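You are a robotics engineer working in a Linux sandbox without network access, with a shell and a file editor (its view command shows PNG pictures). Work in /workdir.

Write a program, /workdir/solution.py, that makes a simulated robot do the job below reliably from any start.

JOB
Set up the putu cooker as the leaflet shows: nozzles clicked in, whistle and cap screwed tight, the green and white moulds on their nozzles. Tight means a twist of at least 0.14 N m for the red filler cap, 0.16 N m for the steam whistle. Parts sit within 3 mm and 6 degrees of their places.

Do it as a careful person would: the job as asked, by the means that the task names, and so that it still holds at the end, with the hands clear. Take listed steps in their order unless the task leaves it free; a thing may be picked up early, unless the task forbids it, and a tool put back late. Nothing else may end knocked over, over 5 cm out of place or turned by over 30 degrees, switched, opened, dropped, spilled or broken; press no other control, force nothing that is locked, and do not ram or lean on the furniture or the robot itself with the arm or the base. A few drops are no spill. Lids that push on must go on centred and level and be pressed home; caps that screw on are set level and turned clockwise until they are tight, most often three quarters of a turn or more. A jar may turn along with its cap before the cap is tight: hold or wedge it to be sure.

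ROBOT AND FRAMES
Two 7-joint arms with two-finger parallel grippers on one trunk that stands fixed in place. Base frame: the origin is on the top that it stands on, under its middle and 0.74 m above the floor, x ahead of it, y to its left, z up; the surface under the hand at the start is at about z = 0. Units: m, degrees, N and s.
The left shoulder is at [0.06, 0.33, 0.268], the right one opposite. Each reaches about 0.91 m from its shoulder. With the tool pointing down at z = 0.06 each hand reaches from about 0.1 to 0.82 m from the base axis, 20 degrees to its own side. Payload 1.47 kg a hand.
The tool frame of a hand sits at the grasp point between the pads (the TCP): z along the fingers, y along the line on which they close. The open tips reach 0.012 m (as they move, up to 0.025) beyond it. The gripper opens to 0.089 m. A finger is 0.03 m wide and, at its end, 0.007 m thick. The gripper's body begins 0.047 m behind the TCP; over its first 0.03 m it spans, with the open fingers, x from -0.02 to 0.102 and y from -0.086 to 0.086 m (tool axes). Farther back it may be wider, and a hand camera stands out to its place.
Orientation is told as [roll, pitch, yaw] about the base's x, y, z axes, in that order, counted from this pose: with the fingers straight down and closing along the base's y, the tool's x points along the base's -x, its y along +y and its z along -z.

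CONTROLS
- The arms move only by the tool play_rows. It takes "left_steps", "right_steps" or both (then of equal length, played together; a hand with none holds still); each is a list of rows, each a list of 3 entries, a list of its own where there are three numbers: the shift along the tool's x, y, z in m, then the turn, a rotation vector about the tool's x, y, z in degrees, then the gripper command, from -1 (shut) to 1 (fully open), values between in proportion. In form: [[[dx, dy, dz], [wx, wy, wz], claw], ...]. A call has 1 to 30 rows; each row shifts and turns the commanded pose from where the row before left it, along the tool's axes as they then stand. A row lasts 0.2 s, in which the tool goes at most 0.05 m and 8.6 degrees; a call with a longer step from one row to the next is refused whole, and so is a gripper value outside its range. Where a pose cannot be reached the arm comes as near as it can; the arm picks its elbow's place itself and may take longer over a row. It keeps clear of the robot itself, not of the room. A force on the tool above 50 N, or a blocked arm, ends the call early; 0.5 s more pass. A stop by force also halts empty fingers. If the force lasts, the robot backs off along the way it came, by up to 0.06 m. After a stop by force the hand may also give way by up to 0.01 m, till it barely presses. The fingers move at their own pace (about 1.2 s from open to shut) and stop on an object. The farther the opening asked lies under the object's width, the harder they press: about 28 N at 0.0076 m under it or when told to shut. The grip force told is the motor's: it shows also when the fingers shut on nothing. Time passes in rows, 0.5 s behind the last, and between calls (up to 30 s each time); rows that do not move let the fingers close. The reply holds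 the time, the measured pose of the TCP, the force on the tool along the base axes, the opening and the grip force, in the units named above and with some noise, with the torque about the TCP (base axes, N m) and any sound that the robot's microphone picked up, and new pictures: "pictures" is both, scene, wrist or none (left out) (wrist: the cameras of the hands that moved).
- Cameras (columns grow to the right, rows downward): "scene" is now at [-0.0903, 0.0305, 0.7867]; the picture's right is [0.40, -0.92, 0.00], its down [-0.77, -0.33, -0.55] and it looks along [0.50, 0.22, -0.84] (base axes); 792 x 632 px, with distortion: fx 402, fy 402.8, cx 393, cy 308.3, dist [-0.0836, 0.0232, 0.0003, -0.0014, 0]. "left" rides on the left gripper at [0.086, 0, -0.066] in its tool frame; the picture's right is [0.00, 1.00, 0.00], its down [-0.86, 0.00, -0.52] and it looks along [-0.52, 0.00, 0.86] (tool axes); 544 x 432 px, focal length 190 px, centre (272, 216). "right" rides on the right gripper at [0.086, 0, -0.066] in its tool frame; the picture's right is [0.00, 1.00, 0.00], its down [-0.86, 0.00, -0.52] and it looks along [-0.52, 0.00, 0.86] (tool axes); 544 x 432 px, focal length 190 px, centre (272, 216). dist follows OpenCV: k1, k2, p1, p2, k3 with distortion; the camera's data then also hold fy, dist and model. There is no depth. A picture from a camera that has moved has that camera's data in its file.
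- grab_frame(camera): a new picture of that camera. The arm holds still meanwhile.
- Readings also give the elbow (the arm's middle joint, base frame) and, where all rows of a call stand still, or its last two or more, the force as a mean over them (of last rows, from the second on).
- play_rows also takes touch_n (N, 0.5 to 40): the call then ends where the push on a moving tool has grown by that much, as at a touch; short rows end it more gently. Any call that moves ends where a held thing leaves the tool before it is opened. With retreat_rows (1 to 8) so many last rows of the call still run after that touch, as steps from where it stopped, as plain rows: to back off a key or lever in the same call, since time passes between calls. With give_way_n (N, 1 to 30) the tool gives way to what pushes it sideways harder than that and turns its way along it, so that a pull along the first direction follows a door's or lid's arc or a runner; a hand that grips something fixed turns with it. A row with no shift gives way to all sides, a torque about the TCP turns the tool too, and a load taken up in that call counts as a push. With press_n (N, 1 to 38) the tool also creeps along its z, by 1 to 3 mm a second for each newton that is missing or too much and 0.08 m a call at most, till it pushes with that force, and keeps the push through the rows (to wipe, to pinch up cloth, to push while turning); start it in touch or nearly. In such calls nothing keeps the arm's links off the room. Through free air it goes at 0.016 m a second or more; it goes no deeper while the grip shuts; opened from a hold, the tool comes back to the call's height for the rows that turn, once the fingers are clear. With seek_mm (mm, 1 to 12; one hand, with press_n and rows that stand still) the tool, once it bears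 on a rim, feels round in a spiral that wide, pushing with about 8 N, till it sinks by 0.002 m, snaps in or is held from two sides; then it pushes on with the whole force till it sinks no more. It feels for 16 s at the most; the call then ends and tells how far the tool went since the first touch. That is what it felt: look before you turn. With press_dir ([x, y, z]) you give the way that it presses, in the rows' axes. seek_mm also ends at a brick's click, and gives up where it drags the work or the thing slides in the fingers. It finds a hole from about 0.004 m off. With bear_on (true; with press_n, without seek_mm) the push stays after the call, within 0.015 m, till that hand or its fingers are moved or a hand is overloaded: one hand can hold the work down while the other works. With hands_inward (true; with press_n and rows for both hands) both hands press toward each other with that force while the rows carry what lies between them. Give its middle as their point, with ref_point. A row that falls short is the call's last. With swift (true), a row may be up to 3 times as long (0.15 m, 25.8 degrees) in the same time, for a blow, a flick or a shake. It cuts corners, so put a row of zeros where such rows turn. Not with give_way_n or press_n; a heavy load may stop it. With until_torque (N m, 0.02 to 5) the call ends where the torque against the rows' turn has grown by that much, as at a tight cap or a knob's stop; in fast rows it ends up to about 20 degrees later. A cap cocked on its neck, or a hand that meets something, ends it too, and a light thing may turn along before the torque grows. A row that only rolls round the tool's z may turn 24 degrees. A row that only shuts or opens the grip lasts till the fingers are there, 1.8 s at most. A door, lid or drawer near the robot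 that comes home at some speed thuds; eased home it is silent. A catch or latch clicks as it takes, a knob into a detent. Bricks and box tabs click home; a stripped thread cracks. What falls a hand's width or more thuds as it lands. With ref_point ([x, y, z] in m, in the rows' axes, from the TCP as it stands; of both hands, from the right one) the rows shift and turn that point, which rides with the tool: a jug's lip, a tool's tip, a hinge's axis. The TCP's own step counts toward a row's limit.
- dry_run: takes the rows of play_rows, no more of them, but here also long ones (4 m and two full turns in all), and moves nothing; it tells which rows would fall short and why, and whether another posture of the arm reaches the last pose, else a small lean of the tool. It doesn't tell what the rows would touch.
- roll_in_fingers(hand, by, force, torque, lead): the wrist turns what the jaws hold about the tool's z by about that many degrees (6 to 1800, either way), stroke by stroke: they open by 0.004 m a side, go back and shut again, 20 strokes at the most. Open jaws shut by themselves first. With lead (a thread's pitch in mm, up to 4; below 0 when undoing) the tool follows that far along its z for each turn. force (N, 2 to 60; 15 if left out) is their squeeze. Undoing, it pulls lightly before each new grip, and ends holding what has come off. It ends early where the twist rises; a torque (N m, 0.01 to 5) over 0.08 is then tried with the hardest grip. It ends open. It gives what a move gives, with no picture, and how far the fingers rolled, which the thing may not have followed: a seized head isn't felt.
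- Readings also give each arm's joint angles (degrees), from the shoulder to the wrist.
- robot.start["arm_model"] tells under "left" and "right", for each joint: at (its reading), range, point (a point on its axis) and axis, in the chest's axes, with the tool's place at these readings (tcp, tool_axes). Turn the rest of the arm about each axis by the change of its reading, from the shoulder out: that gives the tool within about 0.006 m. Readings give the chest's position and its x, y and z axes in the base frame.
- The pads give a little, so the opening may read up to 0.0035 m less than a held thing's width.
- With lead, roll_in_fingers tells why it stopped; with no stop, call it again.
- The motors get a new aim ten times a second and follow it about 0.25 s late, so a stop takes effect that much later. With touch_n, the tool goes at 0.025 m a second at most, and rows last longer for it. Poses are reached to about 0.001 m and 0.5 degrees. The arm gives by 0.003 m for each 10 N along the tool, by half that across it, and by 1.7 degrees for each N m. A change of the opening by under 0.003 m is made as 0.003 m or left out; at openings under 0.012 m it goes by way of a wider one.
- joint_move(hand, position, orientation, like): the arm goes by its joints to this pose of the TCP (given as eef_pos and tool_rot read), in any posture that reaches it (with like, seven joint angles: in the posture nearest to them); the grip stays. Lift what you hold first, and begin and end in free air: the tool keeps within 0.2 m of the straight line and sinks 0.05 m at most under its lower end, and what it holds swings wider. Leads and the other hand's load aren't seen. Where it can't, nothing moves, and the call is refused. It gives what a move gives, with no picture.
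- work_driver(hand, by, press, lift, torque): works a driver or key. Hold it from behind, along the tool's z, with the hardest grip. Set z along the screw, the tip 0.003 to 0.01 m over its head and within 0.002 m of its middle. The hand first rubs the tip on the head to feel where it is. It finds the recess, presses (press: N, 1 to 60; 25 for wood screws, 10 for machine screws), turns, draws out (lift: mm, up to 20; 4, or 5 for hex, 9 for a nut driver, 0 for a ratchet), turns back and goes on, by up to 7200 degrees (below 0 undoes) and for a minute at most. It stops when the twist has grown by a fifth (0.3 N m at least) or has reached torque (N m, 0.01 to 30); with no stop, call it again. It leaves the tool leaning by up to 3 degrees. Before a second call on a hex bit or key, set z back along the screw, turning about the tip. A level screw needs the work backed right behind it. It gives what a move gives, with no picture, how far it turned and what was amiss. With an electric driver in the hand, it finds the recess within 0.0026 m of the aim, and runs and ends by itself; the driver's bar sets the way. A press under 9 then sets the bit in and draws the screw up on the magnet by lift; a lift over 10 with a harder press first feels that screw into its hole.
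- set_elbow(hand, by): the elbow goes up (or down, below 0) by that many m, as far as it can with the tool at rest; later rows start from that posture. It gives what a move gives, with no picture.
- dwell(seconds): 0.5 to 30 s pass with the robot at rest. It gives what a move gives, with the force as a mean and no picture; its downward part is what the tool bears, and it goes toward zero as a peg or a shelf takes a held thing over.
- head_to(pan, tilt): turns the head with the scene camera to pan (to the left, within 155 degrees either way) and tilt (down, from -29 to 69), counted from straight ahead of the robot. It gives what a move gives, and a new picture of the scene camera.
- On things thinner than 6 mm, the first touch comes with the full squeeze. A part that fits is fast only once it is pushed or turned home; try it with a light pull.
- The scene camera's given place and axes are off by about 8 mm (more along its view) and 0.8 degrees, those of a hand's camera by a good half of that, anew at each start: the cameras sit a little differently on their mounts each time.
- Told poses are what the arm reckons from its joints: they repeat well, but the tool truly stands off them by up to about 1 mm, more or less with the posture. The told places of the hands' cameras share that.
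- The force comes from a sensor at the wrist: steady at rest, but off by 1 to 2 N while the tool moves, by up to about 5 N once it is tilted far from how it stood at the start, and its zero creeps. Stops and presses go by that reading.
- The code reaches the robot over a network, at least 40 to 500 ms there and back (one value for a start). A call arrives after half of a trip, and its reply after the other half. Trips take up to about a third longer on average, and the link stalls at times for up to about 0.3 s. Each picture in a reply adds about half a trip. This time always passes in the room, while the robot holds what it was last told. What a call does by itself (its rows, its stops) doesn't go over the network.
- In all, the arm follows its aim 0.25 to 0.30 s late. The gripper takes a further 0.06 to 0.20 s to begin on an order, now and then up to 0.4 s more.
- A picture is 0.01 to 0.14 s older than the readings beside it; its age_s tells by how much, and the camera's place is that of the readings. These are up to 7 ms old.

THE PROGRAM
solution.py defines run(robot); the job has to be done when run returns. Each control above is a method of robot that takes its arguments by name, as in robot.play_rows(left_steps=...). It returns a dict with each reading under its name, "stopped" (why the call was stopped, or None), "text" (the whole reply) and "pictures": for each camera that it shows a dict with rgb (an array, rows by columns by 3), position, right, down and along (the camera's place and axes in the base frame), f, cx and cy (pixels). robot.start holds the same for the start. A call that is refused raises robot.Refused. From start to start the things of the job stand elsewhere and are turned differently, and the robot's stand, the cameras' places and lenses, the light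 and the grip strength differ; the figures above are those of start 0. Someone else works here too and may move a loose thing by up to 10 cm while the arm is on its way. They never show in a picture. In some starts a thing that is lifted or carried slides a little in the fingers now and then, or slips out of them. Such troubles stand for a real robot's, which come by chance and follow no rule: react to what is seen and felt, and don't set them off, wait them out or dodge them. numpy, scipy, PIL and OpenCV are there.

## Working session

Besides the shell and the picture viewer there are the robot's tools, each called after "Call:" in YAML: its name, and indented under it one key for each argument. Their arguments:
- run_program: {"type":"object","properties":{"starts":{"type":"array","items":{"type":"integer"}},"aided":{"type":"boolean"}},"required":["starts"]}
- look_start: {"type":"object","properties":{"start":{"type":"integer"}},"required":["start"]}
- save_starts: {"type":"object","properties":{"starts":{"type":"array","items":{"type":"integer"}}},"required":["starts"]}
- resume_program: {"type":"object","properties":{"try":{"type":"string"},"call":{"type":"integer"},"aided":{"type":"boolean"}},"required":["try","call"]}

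Start 0 reads:
time_s: 0.0
left_eef_pos: [0.3826, 0.5138, 0.297]
left_tool_rot: [0.1, 0.0, -0.1]
left_ft_force: [0.0, 0.0, 0.0]
left_wrist_torque: [0.0, 0.0, 0.0]
left_gripper_width: 0.0888
left_gripper_force: 0.1
left_joint angles: [-34.4, -21.0, 4.0, 126.4, 1.4, 74.5, 148.9]
left_elbow: [0.016, 0.2952, 0.56]
right_eef_pos: [0.3862, 0.0642, 0.3305]
right_tool_rot: [0.0, 0.0, 0.0]
right_ft_force: [0.0, 0.0, 0.0]
right_wrist_torque: [0.0, 0.0, 0.0]
right_gripper_width: 0.0888
right_gripper_force: 0.1
right_joint angles: [46.2, 6.6, 4.5, 92.2, -0.5, 81.2, -129.2]
right_elbow: [0.1161, -0.2651, 0.5531]
chest position: [0.0, -0.0001, 0.268]
chest axes: [[1.0, -0.0002, 0.0], [0.0002, 1.0, 0.0], [0.0, 0.0, 1.0]]
head pan, tilt: [23.6, 56.7]
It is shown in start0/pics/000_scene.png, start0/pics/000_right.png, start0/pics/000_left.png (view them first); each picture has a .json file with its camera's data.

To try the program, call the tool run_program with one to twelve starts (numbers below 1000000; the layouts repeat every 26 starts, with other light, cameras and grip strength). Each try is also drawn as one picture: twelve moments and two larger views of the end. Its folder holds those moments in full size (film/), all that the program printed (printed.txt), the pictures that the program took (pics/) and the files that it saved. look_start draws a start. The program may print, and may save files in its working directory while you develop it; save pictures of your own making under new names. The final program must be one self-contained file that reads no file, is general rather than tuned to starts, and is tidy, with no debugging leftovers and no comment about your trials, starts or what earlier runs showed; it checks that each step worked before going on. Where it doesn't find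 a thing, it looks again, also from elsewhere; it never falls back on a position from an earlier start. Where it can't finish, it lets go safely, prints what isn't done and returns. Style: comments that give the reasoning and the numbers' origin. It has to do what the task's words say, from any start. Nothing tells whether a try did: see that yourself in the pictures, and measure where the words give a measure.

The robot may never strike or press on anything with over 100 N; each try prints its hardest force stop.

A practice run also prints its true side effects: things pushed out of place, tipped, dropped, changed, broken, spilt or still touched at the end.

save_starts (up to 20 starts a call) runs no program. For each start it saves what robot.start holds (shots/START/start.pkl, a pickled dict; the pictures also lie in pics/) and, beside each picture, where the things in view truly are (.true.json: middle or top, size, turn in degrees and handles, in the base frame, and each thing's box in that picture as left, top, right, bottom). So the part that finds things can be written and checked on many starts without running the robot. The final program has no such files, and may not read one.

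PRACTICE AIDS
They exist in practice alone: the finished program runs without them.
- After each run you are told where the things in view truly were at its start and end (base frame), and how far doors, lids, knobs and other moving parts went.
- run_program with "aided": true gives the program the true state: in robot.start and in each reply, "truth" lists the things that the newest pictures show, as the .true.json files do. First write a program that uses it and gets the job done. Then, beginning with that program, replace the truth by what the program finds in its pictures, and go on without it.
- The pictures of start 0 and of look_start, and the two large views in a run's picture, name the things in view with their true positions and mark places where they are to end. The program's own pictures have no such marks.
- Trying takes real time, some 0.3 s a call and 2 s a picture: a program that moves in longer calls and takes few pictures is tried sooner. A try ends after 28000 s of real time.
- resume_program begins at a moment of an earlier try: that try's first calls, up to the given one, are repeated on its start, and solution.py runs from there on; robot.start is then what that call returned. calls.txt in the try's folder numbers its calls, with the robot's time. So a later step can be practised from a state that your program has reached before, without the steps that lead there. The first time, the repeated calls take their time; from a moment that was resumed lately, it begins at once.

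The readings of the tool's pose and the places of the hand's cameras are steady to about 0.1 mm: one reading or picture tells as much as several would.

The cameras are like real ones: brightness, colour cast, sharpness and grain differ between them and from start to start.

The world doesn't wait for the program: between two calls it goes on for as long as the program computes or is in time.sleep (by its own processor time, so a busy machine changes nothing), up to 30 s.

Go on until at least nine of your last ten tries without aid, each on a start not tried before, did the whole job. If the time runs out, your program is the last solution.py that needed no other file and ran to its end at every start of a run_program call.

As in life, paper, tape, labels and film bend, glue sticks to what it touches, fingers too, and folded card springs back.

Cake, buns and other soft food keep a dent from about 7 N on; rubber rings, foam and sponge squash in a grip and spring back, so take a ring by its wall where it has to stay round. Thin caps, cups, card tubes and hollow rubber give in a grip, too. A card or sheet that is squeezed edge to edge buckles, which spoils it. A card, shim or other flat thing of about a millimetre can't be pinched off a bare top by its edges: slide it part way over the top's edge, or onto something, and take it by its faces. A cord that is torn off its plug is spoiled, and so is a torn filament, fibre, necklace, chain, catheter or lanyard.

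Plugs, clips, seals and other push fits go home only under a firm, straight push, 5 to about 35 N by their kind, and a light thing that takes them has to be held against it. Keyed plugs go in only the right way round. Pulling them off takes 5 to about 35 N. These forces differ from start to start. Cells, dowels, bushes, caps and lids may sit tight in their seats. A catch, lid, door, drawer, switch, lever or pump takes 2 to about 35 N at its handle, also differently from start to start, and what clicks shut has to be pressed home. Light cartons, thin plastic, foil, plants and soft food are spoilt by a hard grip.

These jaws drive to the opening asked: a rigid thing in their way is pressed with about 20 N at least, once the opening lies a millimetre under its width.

```bash
cd /workdir; ls -laR . | head -50; cat start0/pics/*.json
```

```text
.:
total 16
drwxr-xr-x  4 agent agent 4096 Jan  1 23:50 .
drwxr-xr-x 22 root  root  4096 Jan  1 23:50 ..
drwxr-xr-x  2 agent agent 4096 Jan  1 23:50 pics
drwxr-xr-x  3 agent agent 4096 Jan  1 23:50 start0

./pics:
total 8
drwxr-xr-x 2 agent agent 4096 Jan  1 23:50 .
drwxr-xr-x 4 agent agent 4096 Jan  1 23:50 ..

./start0:
total 12
drwxr-xr-x 3 agent agent 4096 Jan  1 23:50 .
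drwxr-xr-x 4 agent agent 4096 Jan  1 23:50 ..
drwxr-xr-x 2 agent agent 4096 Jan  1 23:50 pics

./start0/pics:
total 1448
drwxr-xr-x 2 agent agent   4096 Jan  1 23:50 .
drwxr-xr-x 3 agent agent   4096 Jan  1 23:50 ..
-rw-r--r-- 1 agent agent    195 Jan  1  1970 000_left.json
-rw-r--r-- 1 agent agent 361691 Jan  1  1970 000_left.png
-rw-r--r-- 1 agent agent    196 Jan  1  1970 000_right.json
-rw-r--r-- 1 agent agent 414619 Jan  1  1970 000_right.png
-rw-r--r-- 1 agent agent    278 Jan  1  1970 000_scene.json
-rw-r--r-- 1 agent agent 678432 Jan  1  1970 000_scene.png
{"position": [0.2967, 0.5133, 0.3631], "right": [0.0017, 1.0, 0.0014], "down": [0.8563, -0.0021, 0.5165], "along": [0.5165, 0.0003, -0.8563], "f": 190.2, "cx": 272.0, "cy": 216.0, "age_s": 0.032}{"position": [0.2992, 0.0636, 0.3969], "right": [0.0009, 1.0, -0.0006], "down": [0.8561, -0.0004, 0.5167], "along": [0.5167, -0.001, -0.8561], "f": 190.2, "cx": 272.0, "cy": 216.0, "age_s": 0.024}{"position": [-0.0903, 0.0305, 0.7867], "right": [0.4003, -0.9164, 0.0], "down": [-0.7663, -0.3348, -0.5484], "along": [0.5026, 0.2196, -0.8362], "f": 402.0, "cx": 393.0, "cy": 308.3, "fy": 402.8, "dist": [-0.0836, 0.0232, 0.0003, -0.0014, 0], "model": "radial", "age_s": 0.036}
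```

View /workdir/start0/pics/000_scene.png

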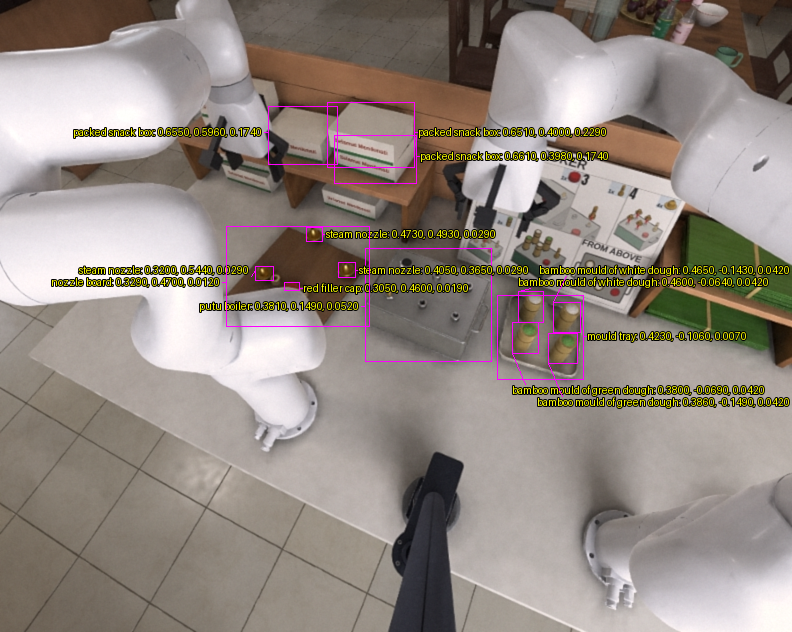

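View /workdir/start0/pics/000_right.png

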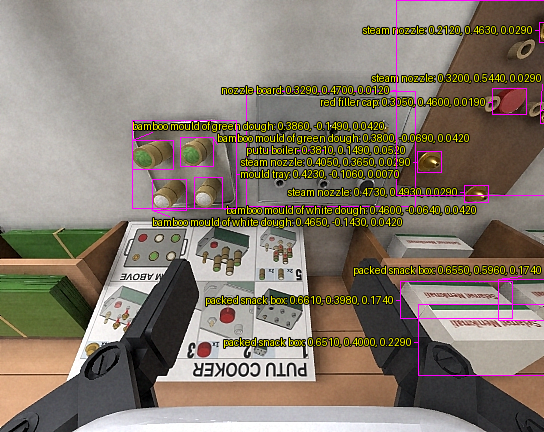

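View /workdir/start0/pics/000_left.png

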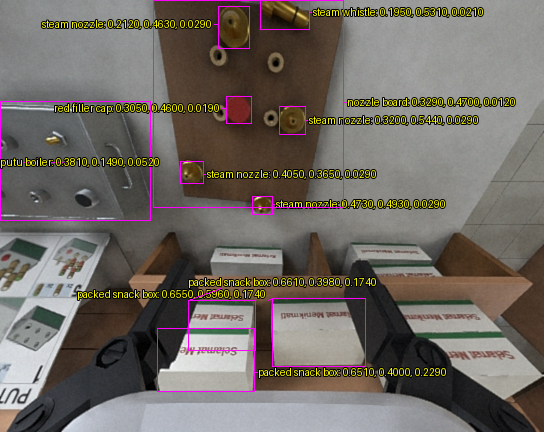

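Call:
save_starts:
  starts: [0,1,2,3,4,5,6,7,8,9,10,11,12]

```text
shots/0: start.pkl, pics/000_scene.true.json, pics/000_right.true.json, pics/000_left.true.json
shots/1: start.pkl, pics/000_scene.true.json, pics/000_right.true.json, pics/000_left.true.json
shots/2: start.pkl, pics/000_scene.true.json, pics/000_right.true.json, pics/000_left.true.json
shots/3: start.pkl, pics/000_scene.true.json, pics/000_right.true.json, pics/000_left.true.json
shots/4: start.pkl, pics/000_scene.true.json, pics/000_right.true.json, pics/000_left.true.json
shots/5: start.pkl, pics/000_scene.true.json, pics/000_right.true.json, pics/000_left.true.json
shots/6: start.pkl, pics/000_scene.true.json, pics/000_right.true.json, pics/000_left.true.json
shots/7: start.pkl, pics/000_scene.true.json, pics/000_right.true.json, pics/000_left.true.json
shots/8: start.pkl, pics/000_scene.true.json, pics/000_right.true.json, pics/000_left.true.json
shots/9: start.pkl, pics/000_scene.true.json, pics/000_right.true.json, pics/000_left.true.json
shots/10: start.pkl, pics/000_scene.true.json, pics/000_right.true.json, pics/000_left.true.json
shots/11: start.pkl, pics/000_scene.true.json, pics/000_right.true.json, pics/000_left.true.json
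shots/12: start.pkl, pics/000_scene.true.json, pics/000_right.true.json, pics/000_left.true.json
```

```bash
cd /workdir; ls -R shots | head -40; nproc; free -g; python3 -c "import cv2, scipy, numpy; print(cv2.__version__, scipy.__version__, numpy.__version__)"; pip list 2>/dev/null | head -50
```

```text
shots:
0
1
10
11
12
2
3
4
5
6
7
8
9

shots/0:
pics
start.pkl

shots/0/pics:
000_left.json
000_left.png
000_left.true.json
000_right.json
000_right.png
000_right.true.json
000_scene.json
000_scene.png
000_scene.true.json

shots/1:
pics
start.pkl

shots/1/pics:
000_left.json
000_left.png
000_left.true.json
000_right.json
000_right.png
2
               total        used        free      shared  buff/cache   available
Mem:               3           0           3           0           0           3
Swap:              0           0           0
4.12.0 1.16.1 2.3.5
```

```bash
cd /workdir; cat shots/0/pics/000_left.true.json; echo; cat shots/0/pics/000_right.true.json; python3 -c "
import pickle
d=pickle.load(open('shots/0/start.pkl','rb'))
for k,v in d.items():
    if k=='pictures':
        for c,p in v.items(): print(c,{a:(b.shape if hasattr(b,'shape') and a=='rgb' else b) for a,b in p.items()})
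    else: print(k,repr(v))
"
```

```text
{"time_s": 0.0, "things": [{"name": "putu boiler", "centre": [0.381, 0.149, 0.052], "size": [0.262, 0.17, 0.103], "yaw": 88.0, "tilt": 0, "foot_top_z": [0.0, 0.103], "box": [0, 101, 150, 220]}, {"name": "bamboo mould of green dough", "centre": [0.38, -0.069, 0.042], "size": [0.036, 0.036, 0.074], "yaw": -86.0, "tilt": 0, "foot_top_z": [0.005, 0.079]}, {"name": "bamboo mould of white dough", "centre": [0.46, -0.064, 0.042], "size": [0.036, 0.036, 0.074], "yaw": -86.0, "tilt": 0, "foot_top_z": [0.005, 0.079]}, {"name": "bamboo mould of white dough", "centre": [0.465, -0.143, 0.042], "size": [0.036, 0.036, 0.074], "yaw": -86.0, "tilt": 0, "foot_top_z": [0.005, 0.079]}, {"name": "bamboo mould of green dough", "centre": [0.386, -0.149, 0.042], "size": [0.036, 0.036, 0.074], "yaw": -86.0, "tilt": 0, "foot_top_z": [0.005, 0.079]}, {"name": "steam nozzle", "centre": [0.405, 0.365, 0.029], "size": [0.04, 0.04, 0.037], "yaw": 83.0, "tilt": 0, "foot_top_z": [0.01, 0.047], "box": [180, 161, 203, 183]}, {"name": "steam nozzle", "centre": [0.473, 0.493, 0.029], "size": [0.04, 0.04, 0.037], "yaw": 93.0, "tilt": 0, "foot_top_z": [0.01, 0.047], "box": [252, 196, 272, 214]}, {"name": "steam nozzle", "centre": [0.212, 0.463, 0.029], "size": [0.04, 0.04, 0.037], "yaw": 90.0, "tilt": 0, "foot_top_z": [0.01, 0.047], "box": [218, 6, 249, 48]}, {"name": "steam nozzle", "centre": [0.32, 0.544, 0.029], "size": [0.04, 0.04, 0.037], "yaw": 48.0, "tilt": 0, "foot_top_z": [0.01, 0.047], "box": [279, 106, 305, 134]}, {"name": "red filler cap", "centre": [0.305, 0.46, 0.019], "size": [0.037, 0.037, 0.017], "yaw": -83.0, "tilt": 0, "foot_top_z": [0.01, 0.027], "box": [226, 96, 251, 123]}, {"name": "steam whistle", "centre": [0.195, 0.531, 0.021], "size": [0.027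, 0.027, 0.06], "yaw": 69.0, "tilt": 97, "foot_top_z": [0.004, 0.039], "box": [260, 0, 309, 29]}, {"name": "packed snack box", "centre": [0.651, 0.4, 0.229], "size": [0.16, 0.12, 0.055], "yaw": -90.0, "tilt": 0, "foot_top_z": [0.201, 0.256], "box": [157, 328, 254, 391]}, {"name": "nozzle board", "centre": [0.329, 0.47, 0.012], "size": [0.25, 0.29, 0.024], "yaw": -95.0, "tilt": 0, "foot_top_z": [0.0, 0.024], "box": [153, 0, 343, 207]}, {"name": "packed snack box", "centre": [0.655, 0.596, 0.174], "size": [0.16, 0.12, 0.055], "yaw": -87.0, "tilt": 0, "foot_top_z": [0.146, 0.201], "box": [272, 298, 365, 366]}, {"name": "packed snack box", "centre": [0.661, 0.398, 0.174], "size": [0.16, 0.12, 0.055], "yaw": -92.0, "tilt": 0, "foot_top_z": [0.146, 0.201], "box": [188, 300, 255, 350]}, {"name": "mould tray", "centre": [0.423, -0.106, 0.007], "size": [0.17, 0.17, 0.014], "yaw": -86.0, "tilt": 0, "foot_top_z": [0.0, 0.014]}]}
{"time_s": 0.0, "things": [{"name": "putu boiler", "centre": [0.381, 0.149, 0.052], "size": [0.262, 0.17, 0.103], "yaw": 88.0, "tilt": 0, "foot_top_z": [0.0, 0.103], "box": [246, 91, 415, 206]}, {"name": "bamboo mould of green dough", "centre": [0.38, -0.069, 0.042], "size": [0.036, 0.036, 0.074], "yaw": -86.0, "tilt": 0, "foot_top_z": [0.005, 0.079], "box": [180, 137, 213, 166]}, {"name": "bamboo mould of white dough", "centre": [0.46, -0.064, 0.042], "size": [0.036, 0.036, 0.074], "yaw": -86.0, "tilt": 0, "foot_top_z": [0.005, 0.079], "box": [194, 177, 222, 208]}, {"name": "bamboo mould of white dough", "centre": [0.465, -0.143, 0.042], "size": [0.036, 0.036, 0.074], "yaw": -86.0, "tilt": 0, "foot_top_z": [0.005, 0.079], "box": [152, 179, 186, 210]}, {"name": "bamboo mould of green dough", "centre": [0.386, -0.149, 0.042], "size": [0.036, 0.036, 0.074], "yaw":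 -86.0, "tilt": 0, "foot_top_z": [0.005, 0.079], "box": [132, 140, 173, 169]}, {"name": "steam nozzle", "centre": [0.405, 0.365, 0.029], "size": [0.04, 0.04, 0.037], "yaw": 83.0, "tilt": 0, "foot_top_z": [0.01, 0.047], "box": [417, 151, 441, 172]}, {"name": "steam nozzle", "centre": [0.473, 0.493, 0.029], "size": [0.04, 0.04, 0.037], "yaw": 93.0, "tilt": 0, "foot_top_z": [0.01, 0.047], "box": [464, 185, 488, 202]}, {"name": "steam nozzle", "centre": [0.212, 0.463, 0.029], "size": [0.04, 0.04, 0.037], "yaw": 90.0, "tilt": 0, "foot_top_z": [0.01, 0.047], "box": [539, 22, 544, 42]}, {"name": "steam nozzle", "centre": [0.32, 0.544, 0.029], "size": [0.04, 0.04, 0.037], "yaw": 48.0, "tilt": 0, "foot_top_z": [0.01, 0.047], "box": [540, 110, 544, 123]}, {"name": "red filler cap", "centre": [0.305, 0.46, 0.019], "size": [0.037, 0.037, 0.017], "yaw": -83.0, "tilt": 0, "foot_top_z": [0.01, 0.027], "box": [492, 88, 526, 114]}, {"name": "steam whistle", "centre": [0.195, 0.531, 0.021], "size": [0.027, 0.027, 0.06], "yaw": 69.0, "tilt": 97, "foot_top_z": [0.004, 0.039]}, {"name": "packed snack box", "centre": [0.651, 0.4, 0.229], "size": [0.16, 0.12, 0.055], "yaw": -90.0, "tilt": 0, "foot_top_z": [0.201, 0.256], "box": [418, 304, 544, 375]}, {"name": "nozzle board", "centre": [0.329, 0.47, 0.012], "size": [0.25, 0.29, 0.024], "yaw": -95.0, "tilt": 0, "foot_top_z": [0.0, 0.024], "box": [396, 0, 544, 195]}, {"name": "packed snack box", "centre": [0.655, 0.596, 0.174], "size": [0.16, 0.12, 0.055], "yaw": -87.0, "tilt": 0, "foot_top_z": [0.146, 0.201], "box": [498, 279, 544, 320]}, {"name": "packed snack box", "centre": [0.661, 0.398, 0.174], "size": [0.16, 0.12, 0.055], "yaw": -92.0, "tilt": 0, "foot_top_z": [0.146, 0.201], "box": [400, 281, 512, 318]}, {"name": "mould tray", "centre": [0.423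, -0.106, 0.007], "size": [0.17, 0.17, 0.014], "yaw": -86.0, "tilt": 0, "foot_top_z": [0.0, 0.014], "box": [132, 120, 236, 208]}]}stopped None
text 'time_s: 0.0\nleft_eef_pos: [0.3826, 0.5138, 0.297]\nleft_tool_rot: [0.1, 0.0, -0.1]\nleft_ft_force: [0.0, 0.0, 0.0]\nleft_wrist_torque: [0.0, 0.0, 0.0]\nleft_gripper_width: 0.0888\nleft_gripper_force: 0.1\nleft_joint angles: [-34.4, -21.0, 4.0, 126.4, 1.4, 74.5, 148.9]\nleft_elbow: [0.016, 0.2952, 0.56]\nright_eef_pos: [0.3862, 0.0642, 0.3305]\nright_tool_rot: [0.0, 0.0, 0.0]\nright_ft_force: [0.0, 0.0, 0.0]\nright_wrist_torque: [0.0, 0.0, 0.0]\nright_gripper_width: 0.0888\nright_gripper_force: 0.1\nright_joint angles: [46.2, 6.6, 4.5, 92.2, -0.5, 81.2, -129.2]\nright_elbow: [0.1161, -0.2651, 0.5531]\nchest position: [0.0, -0.0001, 0.268]\nchest axes: [[1.0, -0.0002, 0.0], [0.0002, 1.0, 0.0], [0.0, 0.0, 1.0]]\nhead pan, tilt: [23.6, 56.7]'
time_s 0.0
left_eef_pos [0.3826, 0.5138, 0.297]
left_tool_rot [0.1, 0.0, -0.1]
left_ft_force [0.0, 0.0, 0.0]
left_wrist_torque [0.0, 0.0, 0.0]
left_gripper_width 0.0888
left_gripper_force 0.1
left_joint angles [-34.4, -21.0, 4.0, 126.4, 1.4, 74.5, 148.9]
left_elbow [0.016, 0.2952, 0.56]
right_eef_pos [0.3862, 0.0642, 0.3305]
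right_tool_rot [0.0, 0.0, 0.0]
right_ft_force [0.0, 0.0, 0.0]
right_wrist_torque [0.0, 0.0, 0.0]
right_gripper_width 0.0888
right_gripper_force 0.1
right_joint angles [46.2, 6.6, 4.5, 92.2, -0.5, 81.2, -129.2]
right_elbow [0.1161, -0.2651, 0.5531]
chest position [0.0, -0.0001, 0.268]
chest axes [[1.0, -0.0002, 0.0], [0.0002, 1.0, 0.0], [0.0, 0.0, 1.0]]
head pan, tilt [23.6, 56.7]
scene {'position': array([-0.0903,  0.0305,  0.7867]), 'right': array([ 0.4003, -0.9164,  0.    ]), 'down': array([-0.7663, -0.3348, -0.5484]), 'along': array([ 0.5026,  0.2196, -0.8362]), 'f': 402.0, 'cx': 393.0, 'cy': 308.3, 'fy': 402.8, 'dist': array([-0.0836,  0.0232,  0.0003, -0.0014,  0.    ]), 'model': 'radial', 'age_s': 0.036, 'rgb': (632, 792, 3)}
right {'position': array([0.2992, 0.0636, 0.3969]), 'right': array([ 9.e-04,  1.e+00, -6.e-04]), 'down': array([ 8.561e-01, -4.000e-04,  5.167e-01]), 'along': array([ 0.5167, -0.001 , -0.8561]), 'f': 190.2, 'cx': 272.0, 'cy': 216.0, 'age_s': 0.024, 'rgb': (432, 544, 3)}
left {'position': array([0.2967, 0.5133, 0.3631]), 'right': array([0.0017, 1.    , 0.0014]), 'down': array([ 0.8563, -0.0021,  0.5165]), 'along': array([ 5.165e-01,  3.000e-04, -8.563e-01]), 'f': 190.2, 'cx': 272.0, 'cy': 216.0, 'age_s': 0.032, 'rgb': (432, 544, 3)}
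arm_model {'left': {'at': [-34.39, -20.98, 4.03, 126.42, 1.38, 74.5, 148.94], 'range': [[-175.0, 175.0], [-116.0, 118.0], [-175.0, 175.0], [-3.0, 181.0], [-175.0, 175.0], [-95.0, 178.0], [-175.0, 175.0]], 'point': [[0.06, 0.33, 0.0], [0.06, 0.33, 0.0], [-0.0266, 0.2707, 0.2736], [0.0158, 0.2953, 0.2924], [0.3175, 0.4744, 0.2756], [0.3175, 0.4744, 0.2756], [0.3826, 0.5137, 0.1787]], 'axis': [[0.0, 0.0, -1.0], [-0.5648, 0.8252, 0.0], [0.2955, 0.2022, -0.9337], [-0.5093, 0.8602, 0.0251], [-0.8259, -0.4967, 0.2669], [-0.515, 0.8572, 0.0019], [0.0006, -0.0019, 1.0]], 'slides': [False, False, False, False, False, False, False], 'tcp': [0.3825, 0.514, 0.0289], 'tool_axes': [[-1.0, 0.0012, 0.0006], [0.0012, 1.0, 0.0019], [-0.0006, 0.0019, -1.0]]}, 'right': {'at': [46.19, 6.56, 4.54, 92.25, -0.53, 81.21, -129.19], 'range': [[-175.0, 175.0], [-116.0, 118.0], [-175.0, 175.0], [-3.0, 181.0], [-175.0, 175.0], [-95.0, 178.0], [-175.0, 175.0]], 'point': [[0.06, -0.33, 0.0], [0.06, -0.33, 0.0], [0.0832, -0.3058, 0.2911], [0.1162, -0.2654, 0.2851], [0.3382, 0.0055, 0.3094], [0.3382, 0.0055, 0.3094], [0.3863, 0.0644, 0.2124]], 'axis': [[0.0, 0.0, 1.0], [-0.7217, 0.6922, 0.0], [0.0791, 0.0825, 0.9934], [-0.7738, 0.6334, 0.009], [0.6249, 0.7656, -0.1528], [-0.7747, 0.6323, 0.0], [0.0, -0.0001, -1.0]], 'slides': [False, False, False, False, False, False, False], 'tcp': [0.3863, 0.0644, 0.0626], 'tool_axes': [[-1.0, 0.0006, 0.0], [0.0006, 1.0, -0.0001], [0.0, -0.0001, -1.0]]}}
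```

Call:
save_starts:
  starts: [13,14,15]

```text
shots/13: start.pkl, pics/000_scene.true.json, pics/000_right.true.json, pics/000_left.true.json
shots/14: start.pkl, pics/000_scene.true.json, pics/000_right.true.json, pics/000_left.true.json
shots/15: start.pkl, pics/000_scene.true.json, pics/000_right.true.json, pics/000_left.true.json
```

View /workdir/shots/0/pics/000_scene.png

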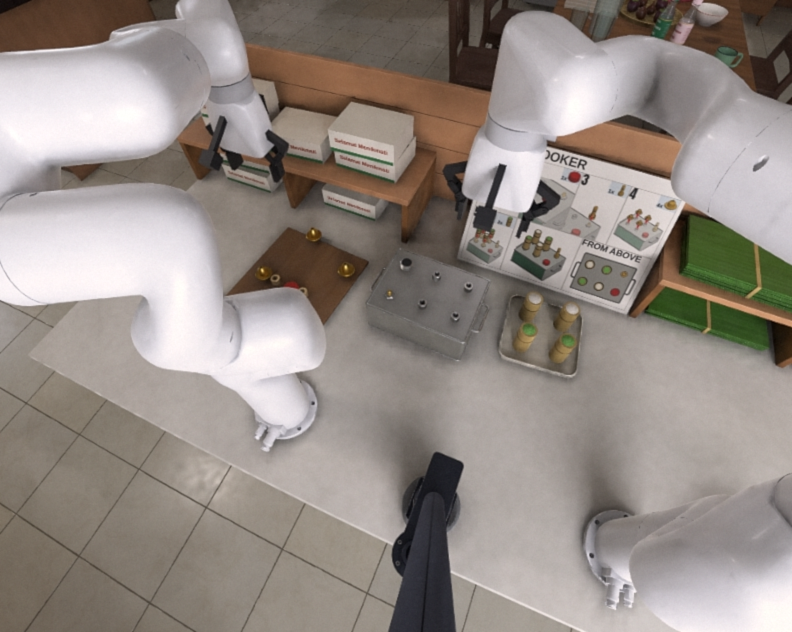

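```bash
cd /workdir; mkdir -p v; cat > mont.py <<'E'
import sys, cv2, numpy as np
def mont(files,out,cols=3,scale=1.0,labels=None):
    ims=[]
    for i,f in enumerate(files):
        im=cv2.imread(f) if isinstance(f,str) else f.copy()
        if scale!=1: im=cv2.resize(im,None,fx=scale,fy=scale,interpolation=cv2.INTER_AREA if scale<1 else cv2.INTER_CUBIC)
        l=labels[i] if labels else (f[-28:] if isinstance(f,str) else str(i))
        cv2.putText(im,l,(3,14),cv2.FONT_HERSHEY_SIMPLEX,0.45,(0,255,255),1)
        ims.append(im)
    H=max(i.shape[0] for i in ims);W=max(i.shape[1] for i in ims)
    rows=(len(ims)+cols-1)//cols
    o=np.zeros((rows*H,cols*W,3),np.uint8)
    for k,im in enumerate(ims):
        o[k//cols*H:k//cols*H+im.shape[0],k%cols*W:k%cols*W+im.shape[1]]=im
    cv2.imwrite(out,o)
if __name__=='__main__':
    mont(sys.argv[4:],sys.argv[1],int(sys.argv[2]),float(sys.argv[3]))
E
python3 mont.py v/a.png 3 0.8 shots/{1,2,3,4,5,6}/pics/000_scene.png
python3 - <<'E'
import json,pickle
for s in range(16):
    th={}
    for c in ['scene','left','right']:
        for t in json.load(open(f'/workdir/shots/{s}/pics/000_{c}.true.json'))['things']:
            th[(t['name'],tuple(t['centre']))]=t
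    d=pickle.load(open(f'/workdir/shots/{s}/start.pkl','rb'))
    print('==',s,d['left_eef_pos'],d['right_eef_pos'],d['head pan, tilt'],d['chest position'])
    for k in sorted(th):
        t=th[k]
        if 'snack' in k[0] : continue
        if 'mould of' in k[0] or 'steam noz' in k[0]:
            if t['tilt']==0: continue
        print('  ',t['name'],t['centre'],t['size'],t['yaw'],t['tilt'],t['foot_top_z'])
E
```

```text
== 0 [0.3826, 0.5138, 0.297] [0.3862, 0.0642, 0.3305] [23.6, 56.7] [0.0, -0.0001, 0.268]
   mould tray [0.423, -0.106, 0.007] [0.17, 0.17, 0.014] -86.0 0 [0.0, 0.014]
   nozzle board [0.329, 0.47, 0.012] [0.25, 0.29, 0.024] -95.0 0 [0.0, 0.024]
   putu boiler [0.381, 0.149, 0.052] [0.262, 0.17, 0.103] 88.0 0 [0.0, 0.103]
   red filler cap [0.305, 0.46, 0.019] [0.037, 0.037, 0.017] -83.0 0 [0.01, 0.027]
   steam whistle [0.195, 0.531, 0.021] [0.027, 0.027, 0.06] 69.0 97 [0.004, 0.039]
== 1 [0.3647, 0.285, 0.3085] [0.3177, -0.0404, 0.3706] [10.2, 58.3] [0.0001, -0.0, 0.2681]
   nozzle board [0.348, 0.326, 0.012] [0.25, 0.29, 0.024] -95.0 0 [0.0, 0.024]
   putu boiler [0.349, 0.036, 0.052] [0.262, 0.17, 0.103] -91.0 0 [0.0, 0.103]
   red filler cap [0.378, 0.228, 0.019] [0.037, 0.037, 0.017] 22.0 0 [0.01, 0.027]
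   steam nozzle [0.313, 0.474, 0.017] [0.04, 0.04, 0.037] -107.0 35 [-0.012, 0.045]
   steam nozzle [0.32, 0.341, 0.027] [0.04, 0.04, 0.037] -130.0 35 [-0.002, 0.055]
   steam whistle [0.378, 0.456, 0.017] [0.027, 0.027, 0.06] 67.0 83 [0.0, 0.035]
== 2 [0.4463, 0.4074, 0.288] [0.4623, 0.0098, 0.3702] [14.9, 58.1] [-0.0, -0.0001, 0.2679]
   leaflet [0.642, -0.075, 0.133] [0.42, 0.193, 0.265] -94.0 0 [0.0, 0.265]
   nozzle board [0.335, 0.375, 0.012] [0.25, 0.29, 0.024] -90.0 0 [0.0, 0.024]
   putu boiler [0.344, 0.082, 0.052] [0.262, 0.17, 0.103] -93.0 0 [0.0, 0.103]
   red filler cap [0.486, 0.438, 0.017] [0.037, 0.037, 0.017] -71.0 30 [-0.003, 0.036]
   steam whistle [0.455, 0.26, 0.021] [0.027, 0.027, 0.06] -35.0 99 [0.003, 0.039]
== 3 [0.088, 0.729, 0.3803] [0.3897, 0.0436, 0.2937] [21.8, 56.6] [0.0, 0.0002, 0.2681]
   leaflet [0.648, 0.014, 0.133] [0.42, 0.193, 0.265] -91.0 0 [0.0, 0.265]
   mould tray [0.424, -0.138, 0.007] [0.17, 0.17, 0.014] -81.0 0 [0.0, 0.014]
   putu boiler [0.377, 0.14, 0.052] [0.262, 0.17, 0.103] -93.0 0 [0.0, 0.103]
   red filler cap [0.458, 0.312, 0.019] [0.037, 0.037, 0.017] 170.0 0 [0.01, 0.027]
   steam nozzle [0.303, 0.399, 0.027] [0.04, 0.04, 0.037] -11.0 35 [-0.004, 0.058]
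   steam whistle [0.487, 0.361, 0.017] [0.027, 0.027, 0.06] -46.0 111 [-0.009, 0.043]
== 4 [0.3936, 0.5061, 0.3073] [0.4576, 0.0684, 0.2746] [21.8, 56.7] [-0.0001, -0.0001, 0.2679]
   leaflet [0.648, 0.023, 0.133] [0.42, 0.193, 0.265] -90.0 0 [0.0, 0.265]
   nozzle board [0.335, 0.425, 0.012] [0.25, 0.29, 0.024] -90.0 0 [0.0, 0.024]
   putu boiler [0.377, 0.131, 0.052] [0.262, 0.17, 0.103] -93.0 0 [0.0, 0.103]
   red filler cap [0.326, 0.308, 0.019] [0.037, 0.037, 0.017] 83.0 0 [0.01, 0.027]
   steam nozzle [0.197, 0.62, 0.016] [0.04, 0.04, 0.037] -76.0 123 [-0.017, 0.048]
   steam whistle [0.18, 0.387, 0.016] [0.027, 0.027, 0.06] -156.0 83 [-0.005, 0.037]
== 5 [0.4608, 0.3648, 0.3086] [0.3856, -0.0689, 0.3523] [10.6, 60.5] [-0.0002, 0.0, 0.268]
   nozzle board [0.324, 0.321, 0.012] [0.25, 0.29, 0.024] -93.0 0 [0.0, 0.024]
   putu boiler [0.341, 0.04, 0.052] [0.262, 0.17, 0.103] -22.0 0 [0.0, 0.103]
   red filler cap [0.46, 0.357, 0.019] [0.037, 0.037, 0.017] 43.0 0 [0.01, 0.027]
   steam whistle [0.183, 0.34, 0.019] [0.027, 0.027, 0.06] -179.0 104 [-0.001, 0.04]
== 6 [0.3395, 0.3911, 0.3388] [0.4629, -0.0132, 0.3255] [16.0, 57.3] [-0.0, -0.0, 0.2679]
   leaflet [0.65, -0.02, 0.133] [0.42, 0.193, 0.265] -91.0 0 [0.0, 0.265]
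   mould tray [0.427, -0.125, 0.007] [0.17, 0.17, 0.014] -80.0 0 [0.0, 0.014]
   nozzle board [0.335, 0.425, 0.012] [0.25, 0.29, 0.024] -90.0 0 [0.0, 0.024]
   putu boiler [0.345, 0.131, 0.052] [0.262, 0.17, 0.103] -88.0 0 [0.0, 0.103]
   red filler cap [0.422, 0.338, 0.019] [0.037, 0.037, 0.017] -111.0 0 [0.01, 0.027]
   steam whistle [0.464, 0.479, 0.021] [0.027, 0.027, 0.06] 111.0 97 [0.004, 0.039]
== 7 [0.3445, 0.3088, 0.3604] [0.3894, -0.0429, 0.2881] [18.4, 58.9] [-0.0001, 0.0001, 0.2679]
   leaflet [0.642, 0.0, 0.133] [0.42, 0.193, 0.265] -89.0 0 [0.0, 0.265]
   mould tray [0.427, -0.168, 0.007] [0.17, 0.17, 0.014] -83.0 0 [0.0, 0.014]
   nozzle board [0.335, 0.375, 0.012] [0.25, 0.29, 0.024] -90.0 0 [0.0, 0.024]
   putu boiler [0.368, 0.095, 0.052] [0.262, 0.17, 0.103] -85.0 0 [0.0, 0.103]
   red filler cap [0.419, 0.474, 0.019] [0.037, 0.037, 0.017] 92.0 0 [0.01, 0.027]
   steam whistle [0.434, 0.283, 0.021] [0.027, 0.027, 0.06] 126.0 97 [0.004, 0.039]
== 8 [0.0682, 0.7303, 0.3762] [0.4584, 0.0625, 0.2748] [60.4, 58.0] [0.0001, -0.0001, 0.268]
   banana leaf bundle [0.505, -0.11, 0.012] [0.27, 0.15, 0.024] -89.0 0 [0.0, 0.024]
   banana leaf bundle [0.505, -0.11, 0.164] [0.27, 0.15, 0.036] -91.0 0 [0.146, 0.182]
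   leaflet [0.483, 0.315, 0.133] [0.42, 0.193, 0.265] -95.0 0 [0.0, 0.265]
   mould tray [0.259, 0.22, 0.007] [0.17, 0.17, 0.014] -88.0 0 [0.0, 0.014]
   nozzle board [0.185, 0.775, 0.012] [0.25, 0.29, 0.024] -90.0 0 [0.0, 0.024]
   putu boiler [0.239, 0.479, 0.052] [0.262, 0.17, 0.103] -88.0 0 [0.0, 0.103]
   red filler cap [0.128, 0.655, 0.019] [0.037, 0.037, 0.017] 106.0 0 [0.01, 0.027]
   steam nozzle [0.178, 0.785, 0.027] [0.04, 0.04, 0.037] -142.0 35 [-0.002, 0.055]
   steam whistle [0.231, 0.694, 0.021] [0.027, 0.027, 0.06] 7.0 96 [0.0, 0.041]
== 9 [0.3297, 0.4623, 0.3769] [0.3182, 0.04, 0.3784] [19.6, 56.1] [-0.0002, 0.0, 0.268]
   mould tray [0.44, -0.121, 0.007] [0.17, 0.17, 0.014] -93.0 0 [0.0, 0.014]
   nozzle board [0.314, 0.45, 0.012] [0.25, 0.29, 0.024] -90.0 0 [0.0, 0.024]
   putu boiler [0.361, 0.138, 0.052] [0.262, 0.17, 0.103] -90.0 0 [0.0, 0.103]
   red filler cap [0.279, 0.332, 0.019] [0.037, 0.037, 0.017] -79.0 0 [0.01, 0.027]
   steam whistle [0.17, 0.461, 0.018] [0.027, 0.027, 0.06] 129.0 106 [-0.004, 0.041]
== 10 [0.3513, 0.172, 0.3589] [0.3641, -0.1432, 0.3688] [0.9, 60.7] [0.0, -0.0001, 0.2679]
   leaflet [0.641, -0.133, 0.133] [0.42, 0.193, 0.265] -93.0 0 [0.0, 0.265]
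   mould tray [0.399, -0.286, 0.007] [0.17, 0.17, 0.014] -103.0 0 [0.0, 0.014]
   nozzle board [0.345, 0.276, 0.012] [0.25, 0.29, 0.024] -88.0 0 [0.0, 0.024]
   putu boiler [0.331, 0.001, 0.052] [0.262, 0.17, 0.103] 177.0 0 [0.0, 0.103]
   red filler cap [0.209, 0.233, 0.019] [0.037, 0.037, 0.017] -166.0 0 [0.01, 0.027]
   steam whistle [0.209, 0.352, 0.021] [0.027, 0.027, 0.06] -68.0 97 [0.004, 0.039]
== 11 [0.1916, 0.7082, 0.3583] [0.463, -0.0023, 0.3741] [21.0, 57.7] [0.0002, -0.0, 0.268]
   leaflet [0.655, -0.03, 0.133] [0.42, 0.193, 0.265] -90.0 0 [0.0, 0.265]
   mould tray [0.423, -0.132, 0.007] [0.17, 0.17, 0.014] -75.0 0 [0.0, 0.014]
   putu boiler [0.355, 0.138, 0.052] [0.262, 0.17, 0.103] -93.0 0 [0.0, 0.103]
   red filler cap [0.441, 0.32, 0.019] [0.037, 0.037, 0.017] -16.0 0 [0.01, 0.027]
   steam whistle [0.436, 0.386, 0.021] [0.027, 0.027, 0.06] -123.0 97 [0.004, 0.039]
== 12 [0.395, 0.2416, 0.318] [0.3832, -0.0814, 0.3724] [10.2, 59.2] [0.0001, 0.0002, 0.2681]
   leaflet [0.655, -0.105, 0.133] [0.42, 0.193, 0.265] -90.0 0 [0.0, 0.265]
   nozzle board [0.342, 0.335, 0.012] [0.25, 0.29, 0.024] -85.0 0 [0.0, 0.024]
   putu boiler [0.39, 0.049, 0.052] [0.262, 0.17, 0.103] -90.0 0 [0.0, 0.103]
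   red filler cap [0.498, 0.276, 0.017] [0.037, 0.037, 0.017] 56.0 32 [-0.004, 0.038]
   steam nozzle [0.302, 0.32, 0.027] [0.04, 0.04, 0.037] 33.0 35 [-0.002, 0.055]
   steam whistle [0.375, 0.304, 0.021] [0.027, 0.027, 0.06] -97.0 96 [0.0, 0.041]
== 13 [0.3774, 0.2685, 0.293] [0.3865, -0.0643, 0.309] [7.0, 60.4] [-0.0002, -0.0, 0.2682]
   leaflet [0.651, -0.12, 0.133] [0.42, 0.193, 0.265] -90.0 0 [0.0, 0.265]
   mould tray [0.438, -0.223, 0.007] [0.17, 0.17, 0.014] -94.0 0 [0.0, 0.014]
   nozzle board [0.335, 0.325, 0.012] [0.25, 0.29, 0.024] -90.0 0 [0.0, 0.024]
   putu boiler [0.383, 0.048, 0.052] [0.262, 0.17, 0.103] -89.0 0 [0.0, 0.103]
   red filler cap [0.327, 0.244, 0.019] [0.037, 0.037, 0.017] -39.0 0 [0.01, 0.027]
   steam whistle [0.206, 0.22, 0.021] [0.027, 0.027, 0.06] 153.0 97 [0.0, 0.042]
== 14 [0.0685, 0.7303, 0.3738] [0.5039, 0.0299, 0.2964] [18.5, 58.0] [0.0002, -0.0001, 0.2681]
   leaflet [0.655, 0.024, 0.133] [0.42, 0.193, 0.265] -90.0 0 [0.0, 0.265]
   mould tray [0.423, -0.117, 0.007] [0.17, 0.17, 0.014] -89.0 0 [0.0, 0.014]
   putu boiler [0.375, 0.105, 0.052] [0.262, 0.17, 0.103] -169.0 0 [0.0, 0.103]
   red filler cap [0.467, 0.39, 0.019] [0.037, 0.037, 0.017] 57.0 0 [0.01, 0.027]
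   steam whistle [0.239, 0.556, 0.021] [0.027, 0.027, 0.06] 76.0 98 [0.004, 0.039]
== 15 [0.3605, 0.2902, 0.3257] [0.4621, -0.0157, 0.3827] [17.9, 58.3] [0.0001, -0.0002, 0.2678]
   leaflet [0.646, -0.028, 0.133] [0.42, 0.193, 0.265] -92.0 0 [0.0, 0.265]
   mould tray [0.433, -0.129, 0.007] [0.17, 0.17, 0.014] -92.0 0 [0.0, 0.014]
   nozzle board [0.341, 0.423, 0.012] [0.25, 0.29, 0.024] -92.0 0 [0.0, 0.024]
   putu boiler [0.363, 0.132, 0.052] [0.262, 0.17, 0.103] -160.0 0 [0.0, 0.103]
   red filler cap [0.478, 0.425, 0.019] [0.037, 0.037, 0.017] -50.0 0 [0.01, 0.027]
   steam whistle [0.43, 0.364, 0.021] [0.027, 0.027, 0.06] 6.0 97 [0.004, 0.039]
```

View /workdir/v/a.png

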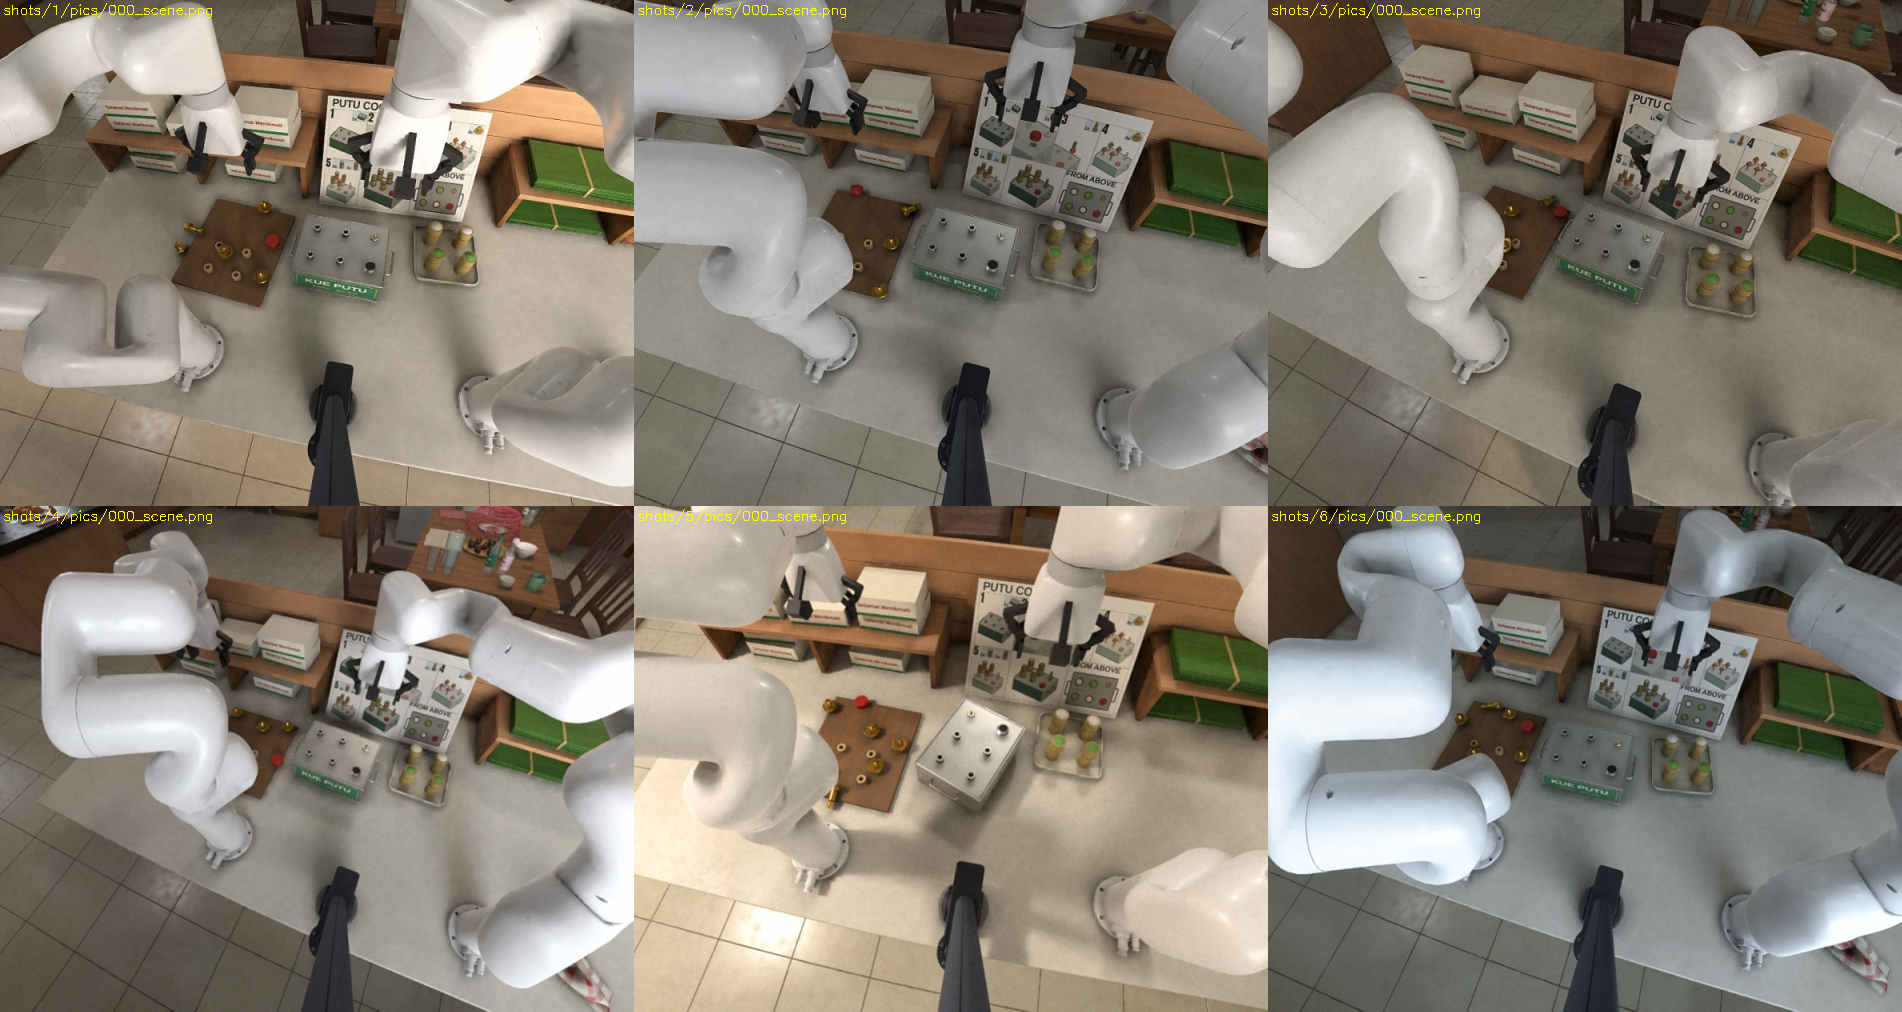

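```bash
cd /workdir; python3 - <<'E'
import cv2
from mont import mont
ims=[cv2.rotate(cv2.imread(f'shots/{s}/pics/000_right.png'),cv2.ROTATE_180) for s in [1,2,3,4,5,6,7,8,9,10,11,12]]
mont(ims,'v/a.png',4,0.9,[str(s) for s in range(1,13)])
E
```

```text
(no output)
```

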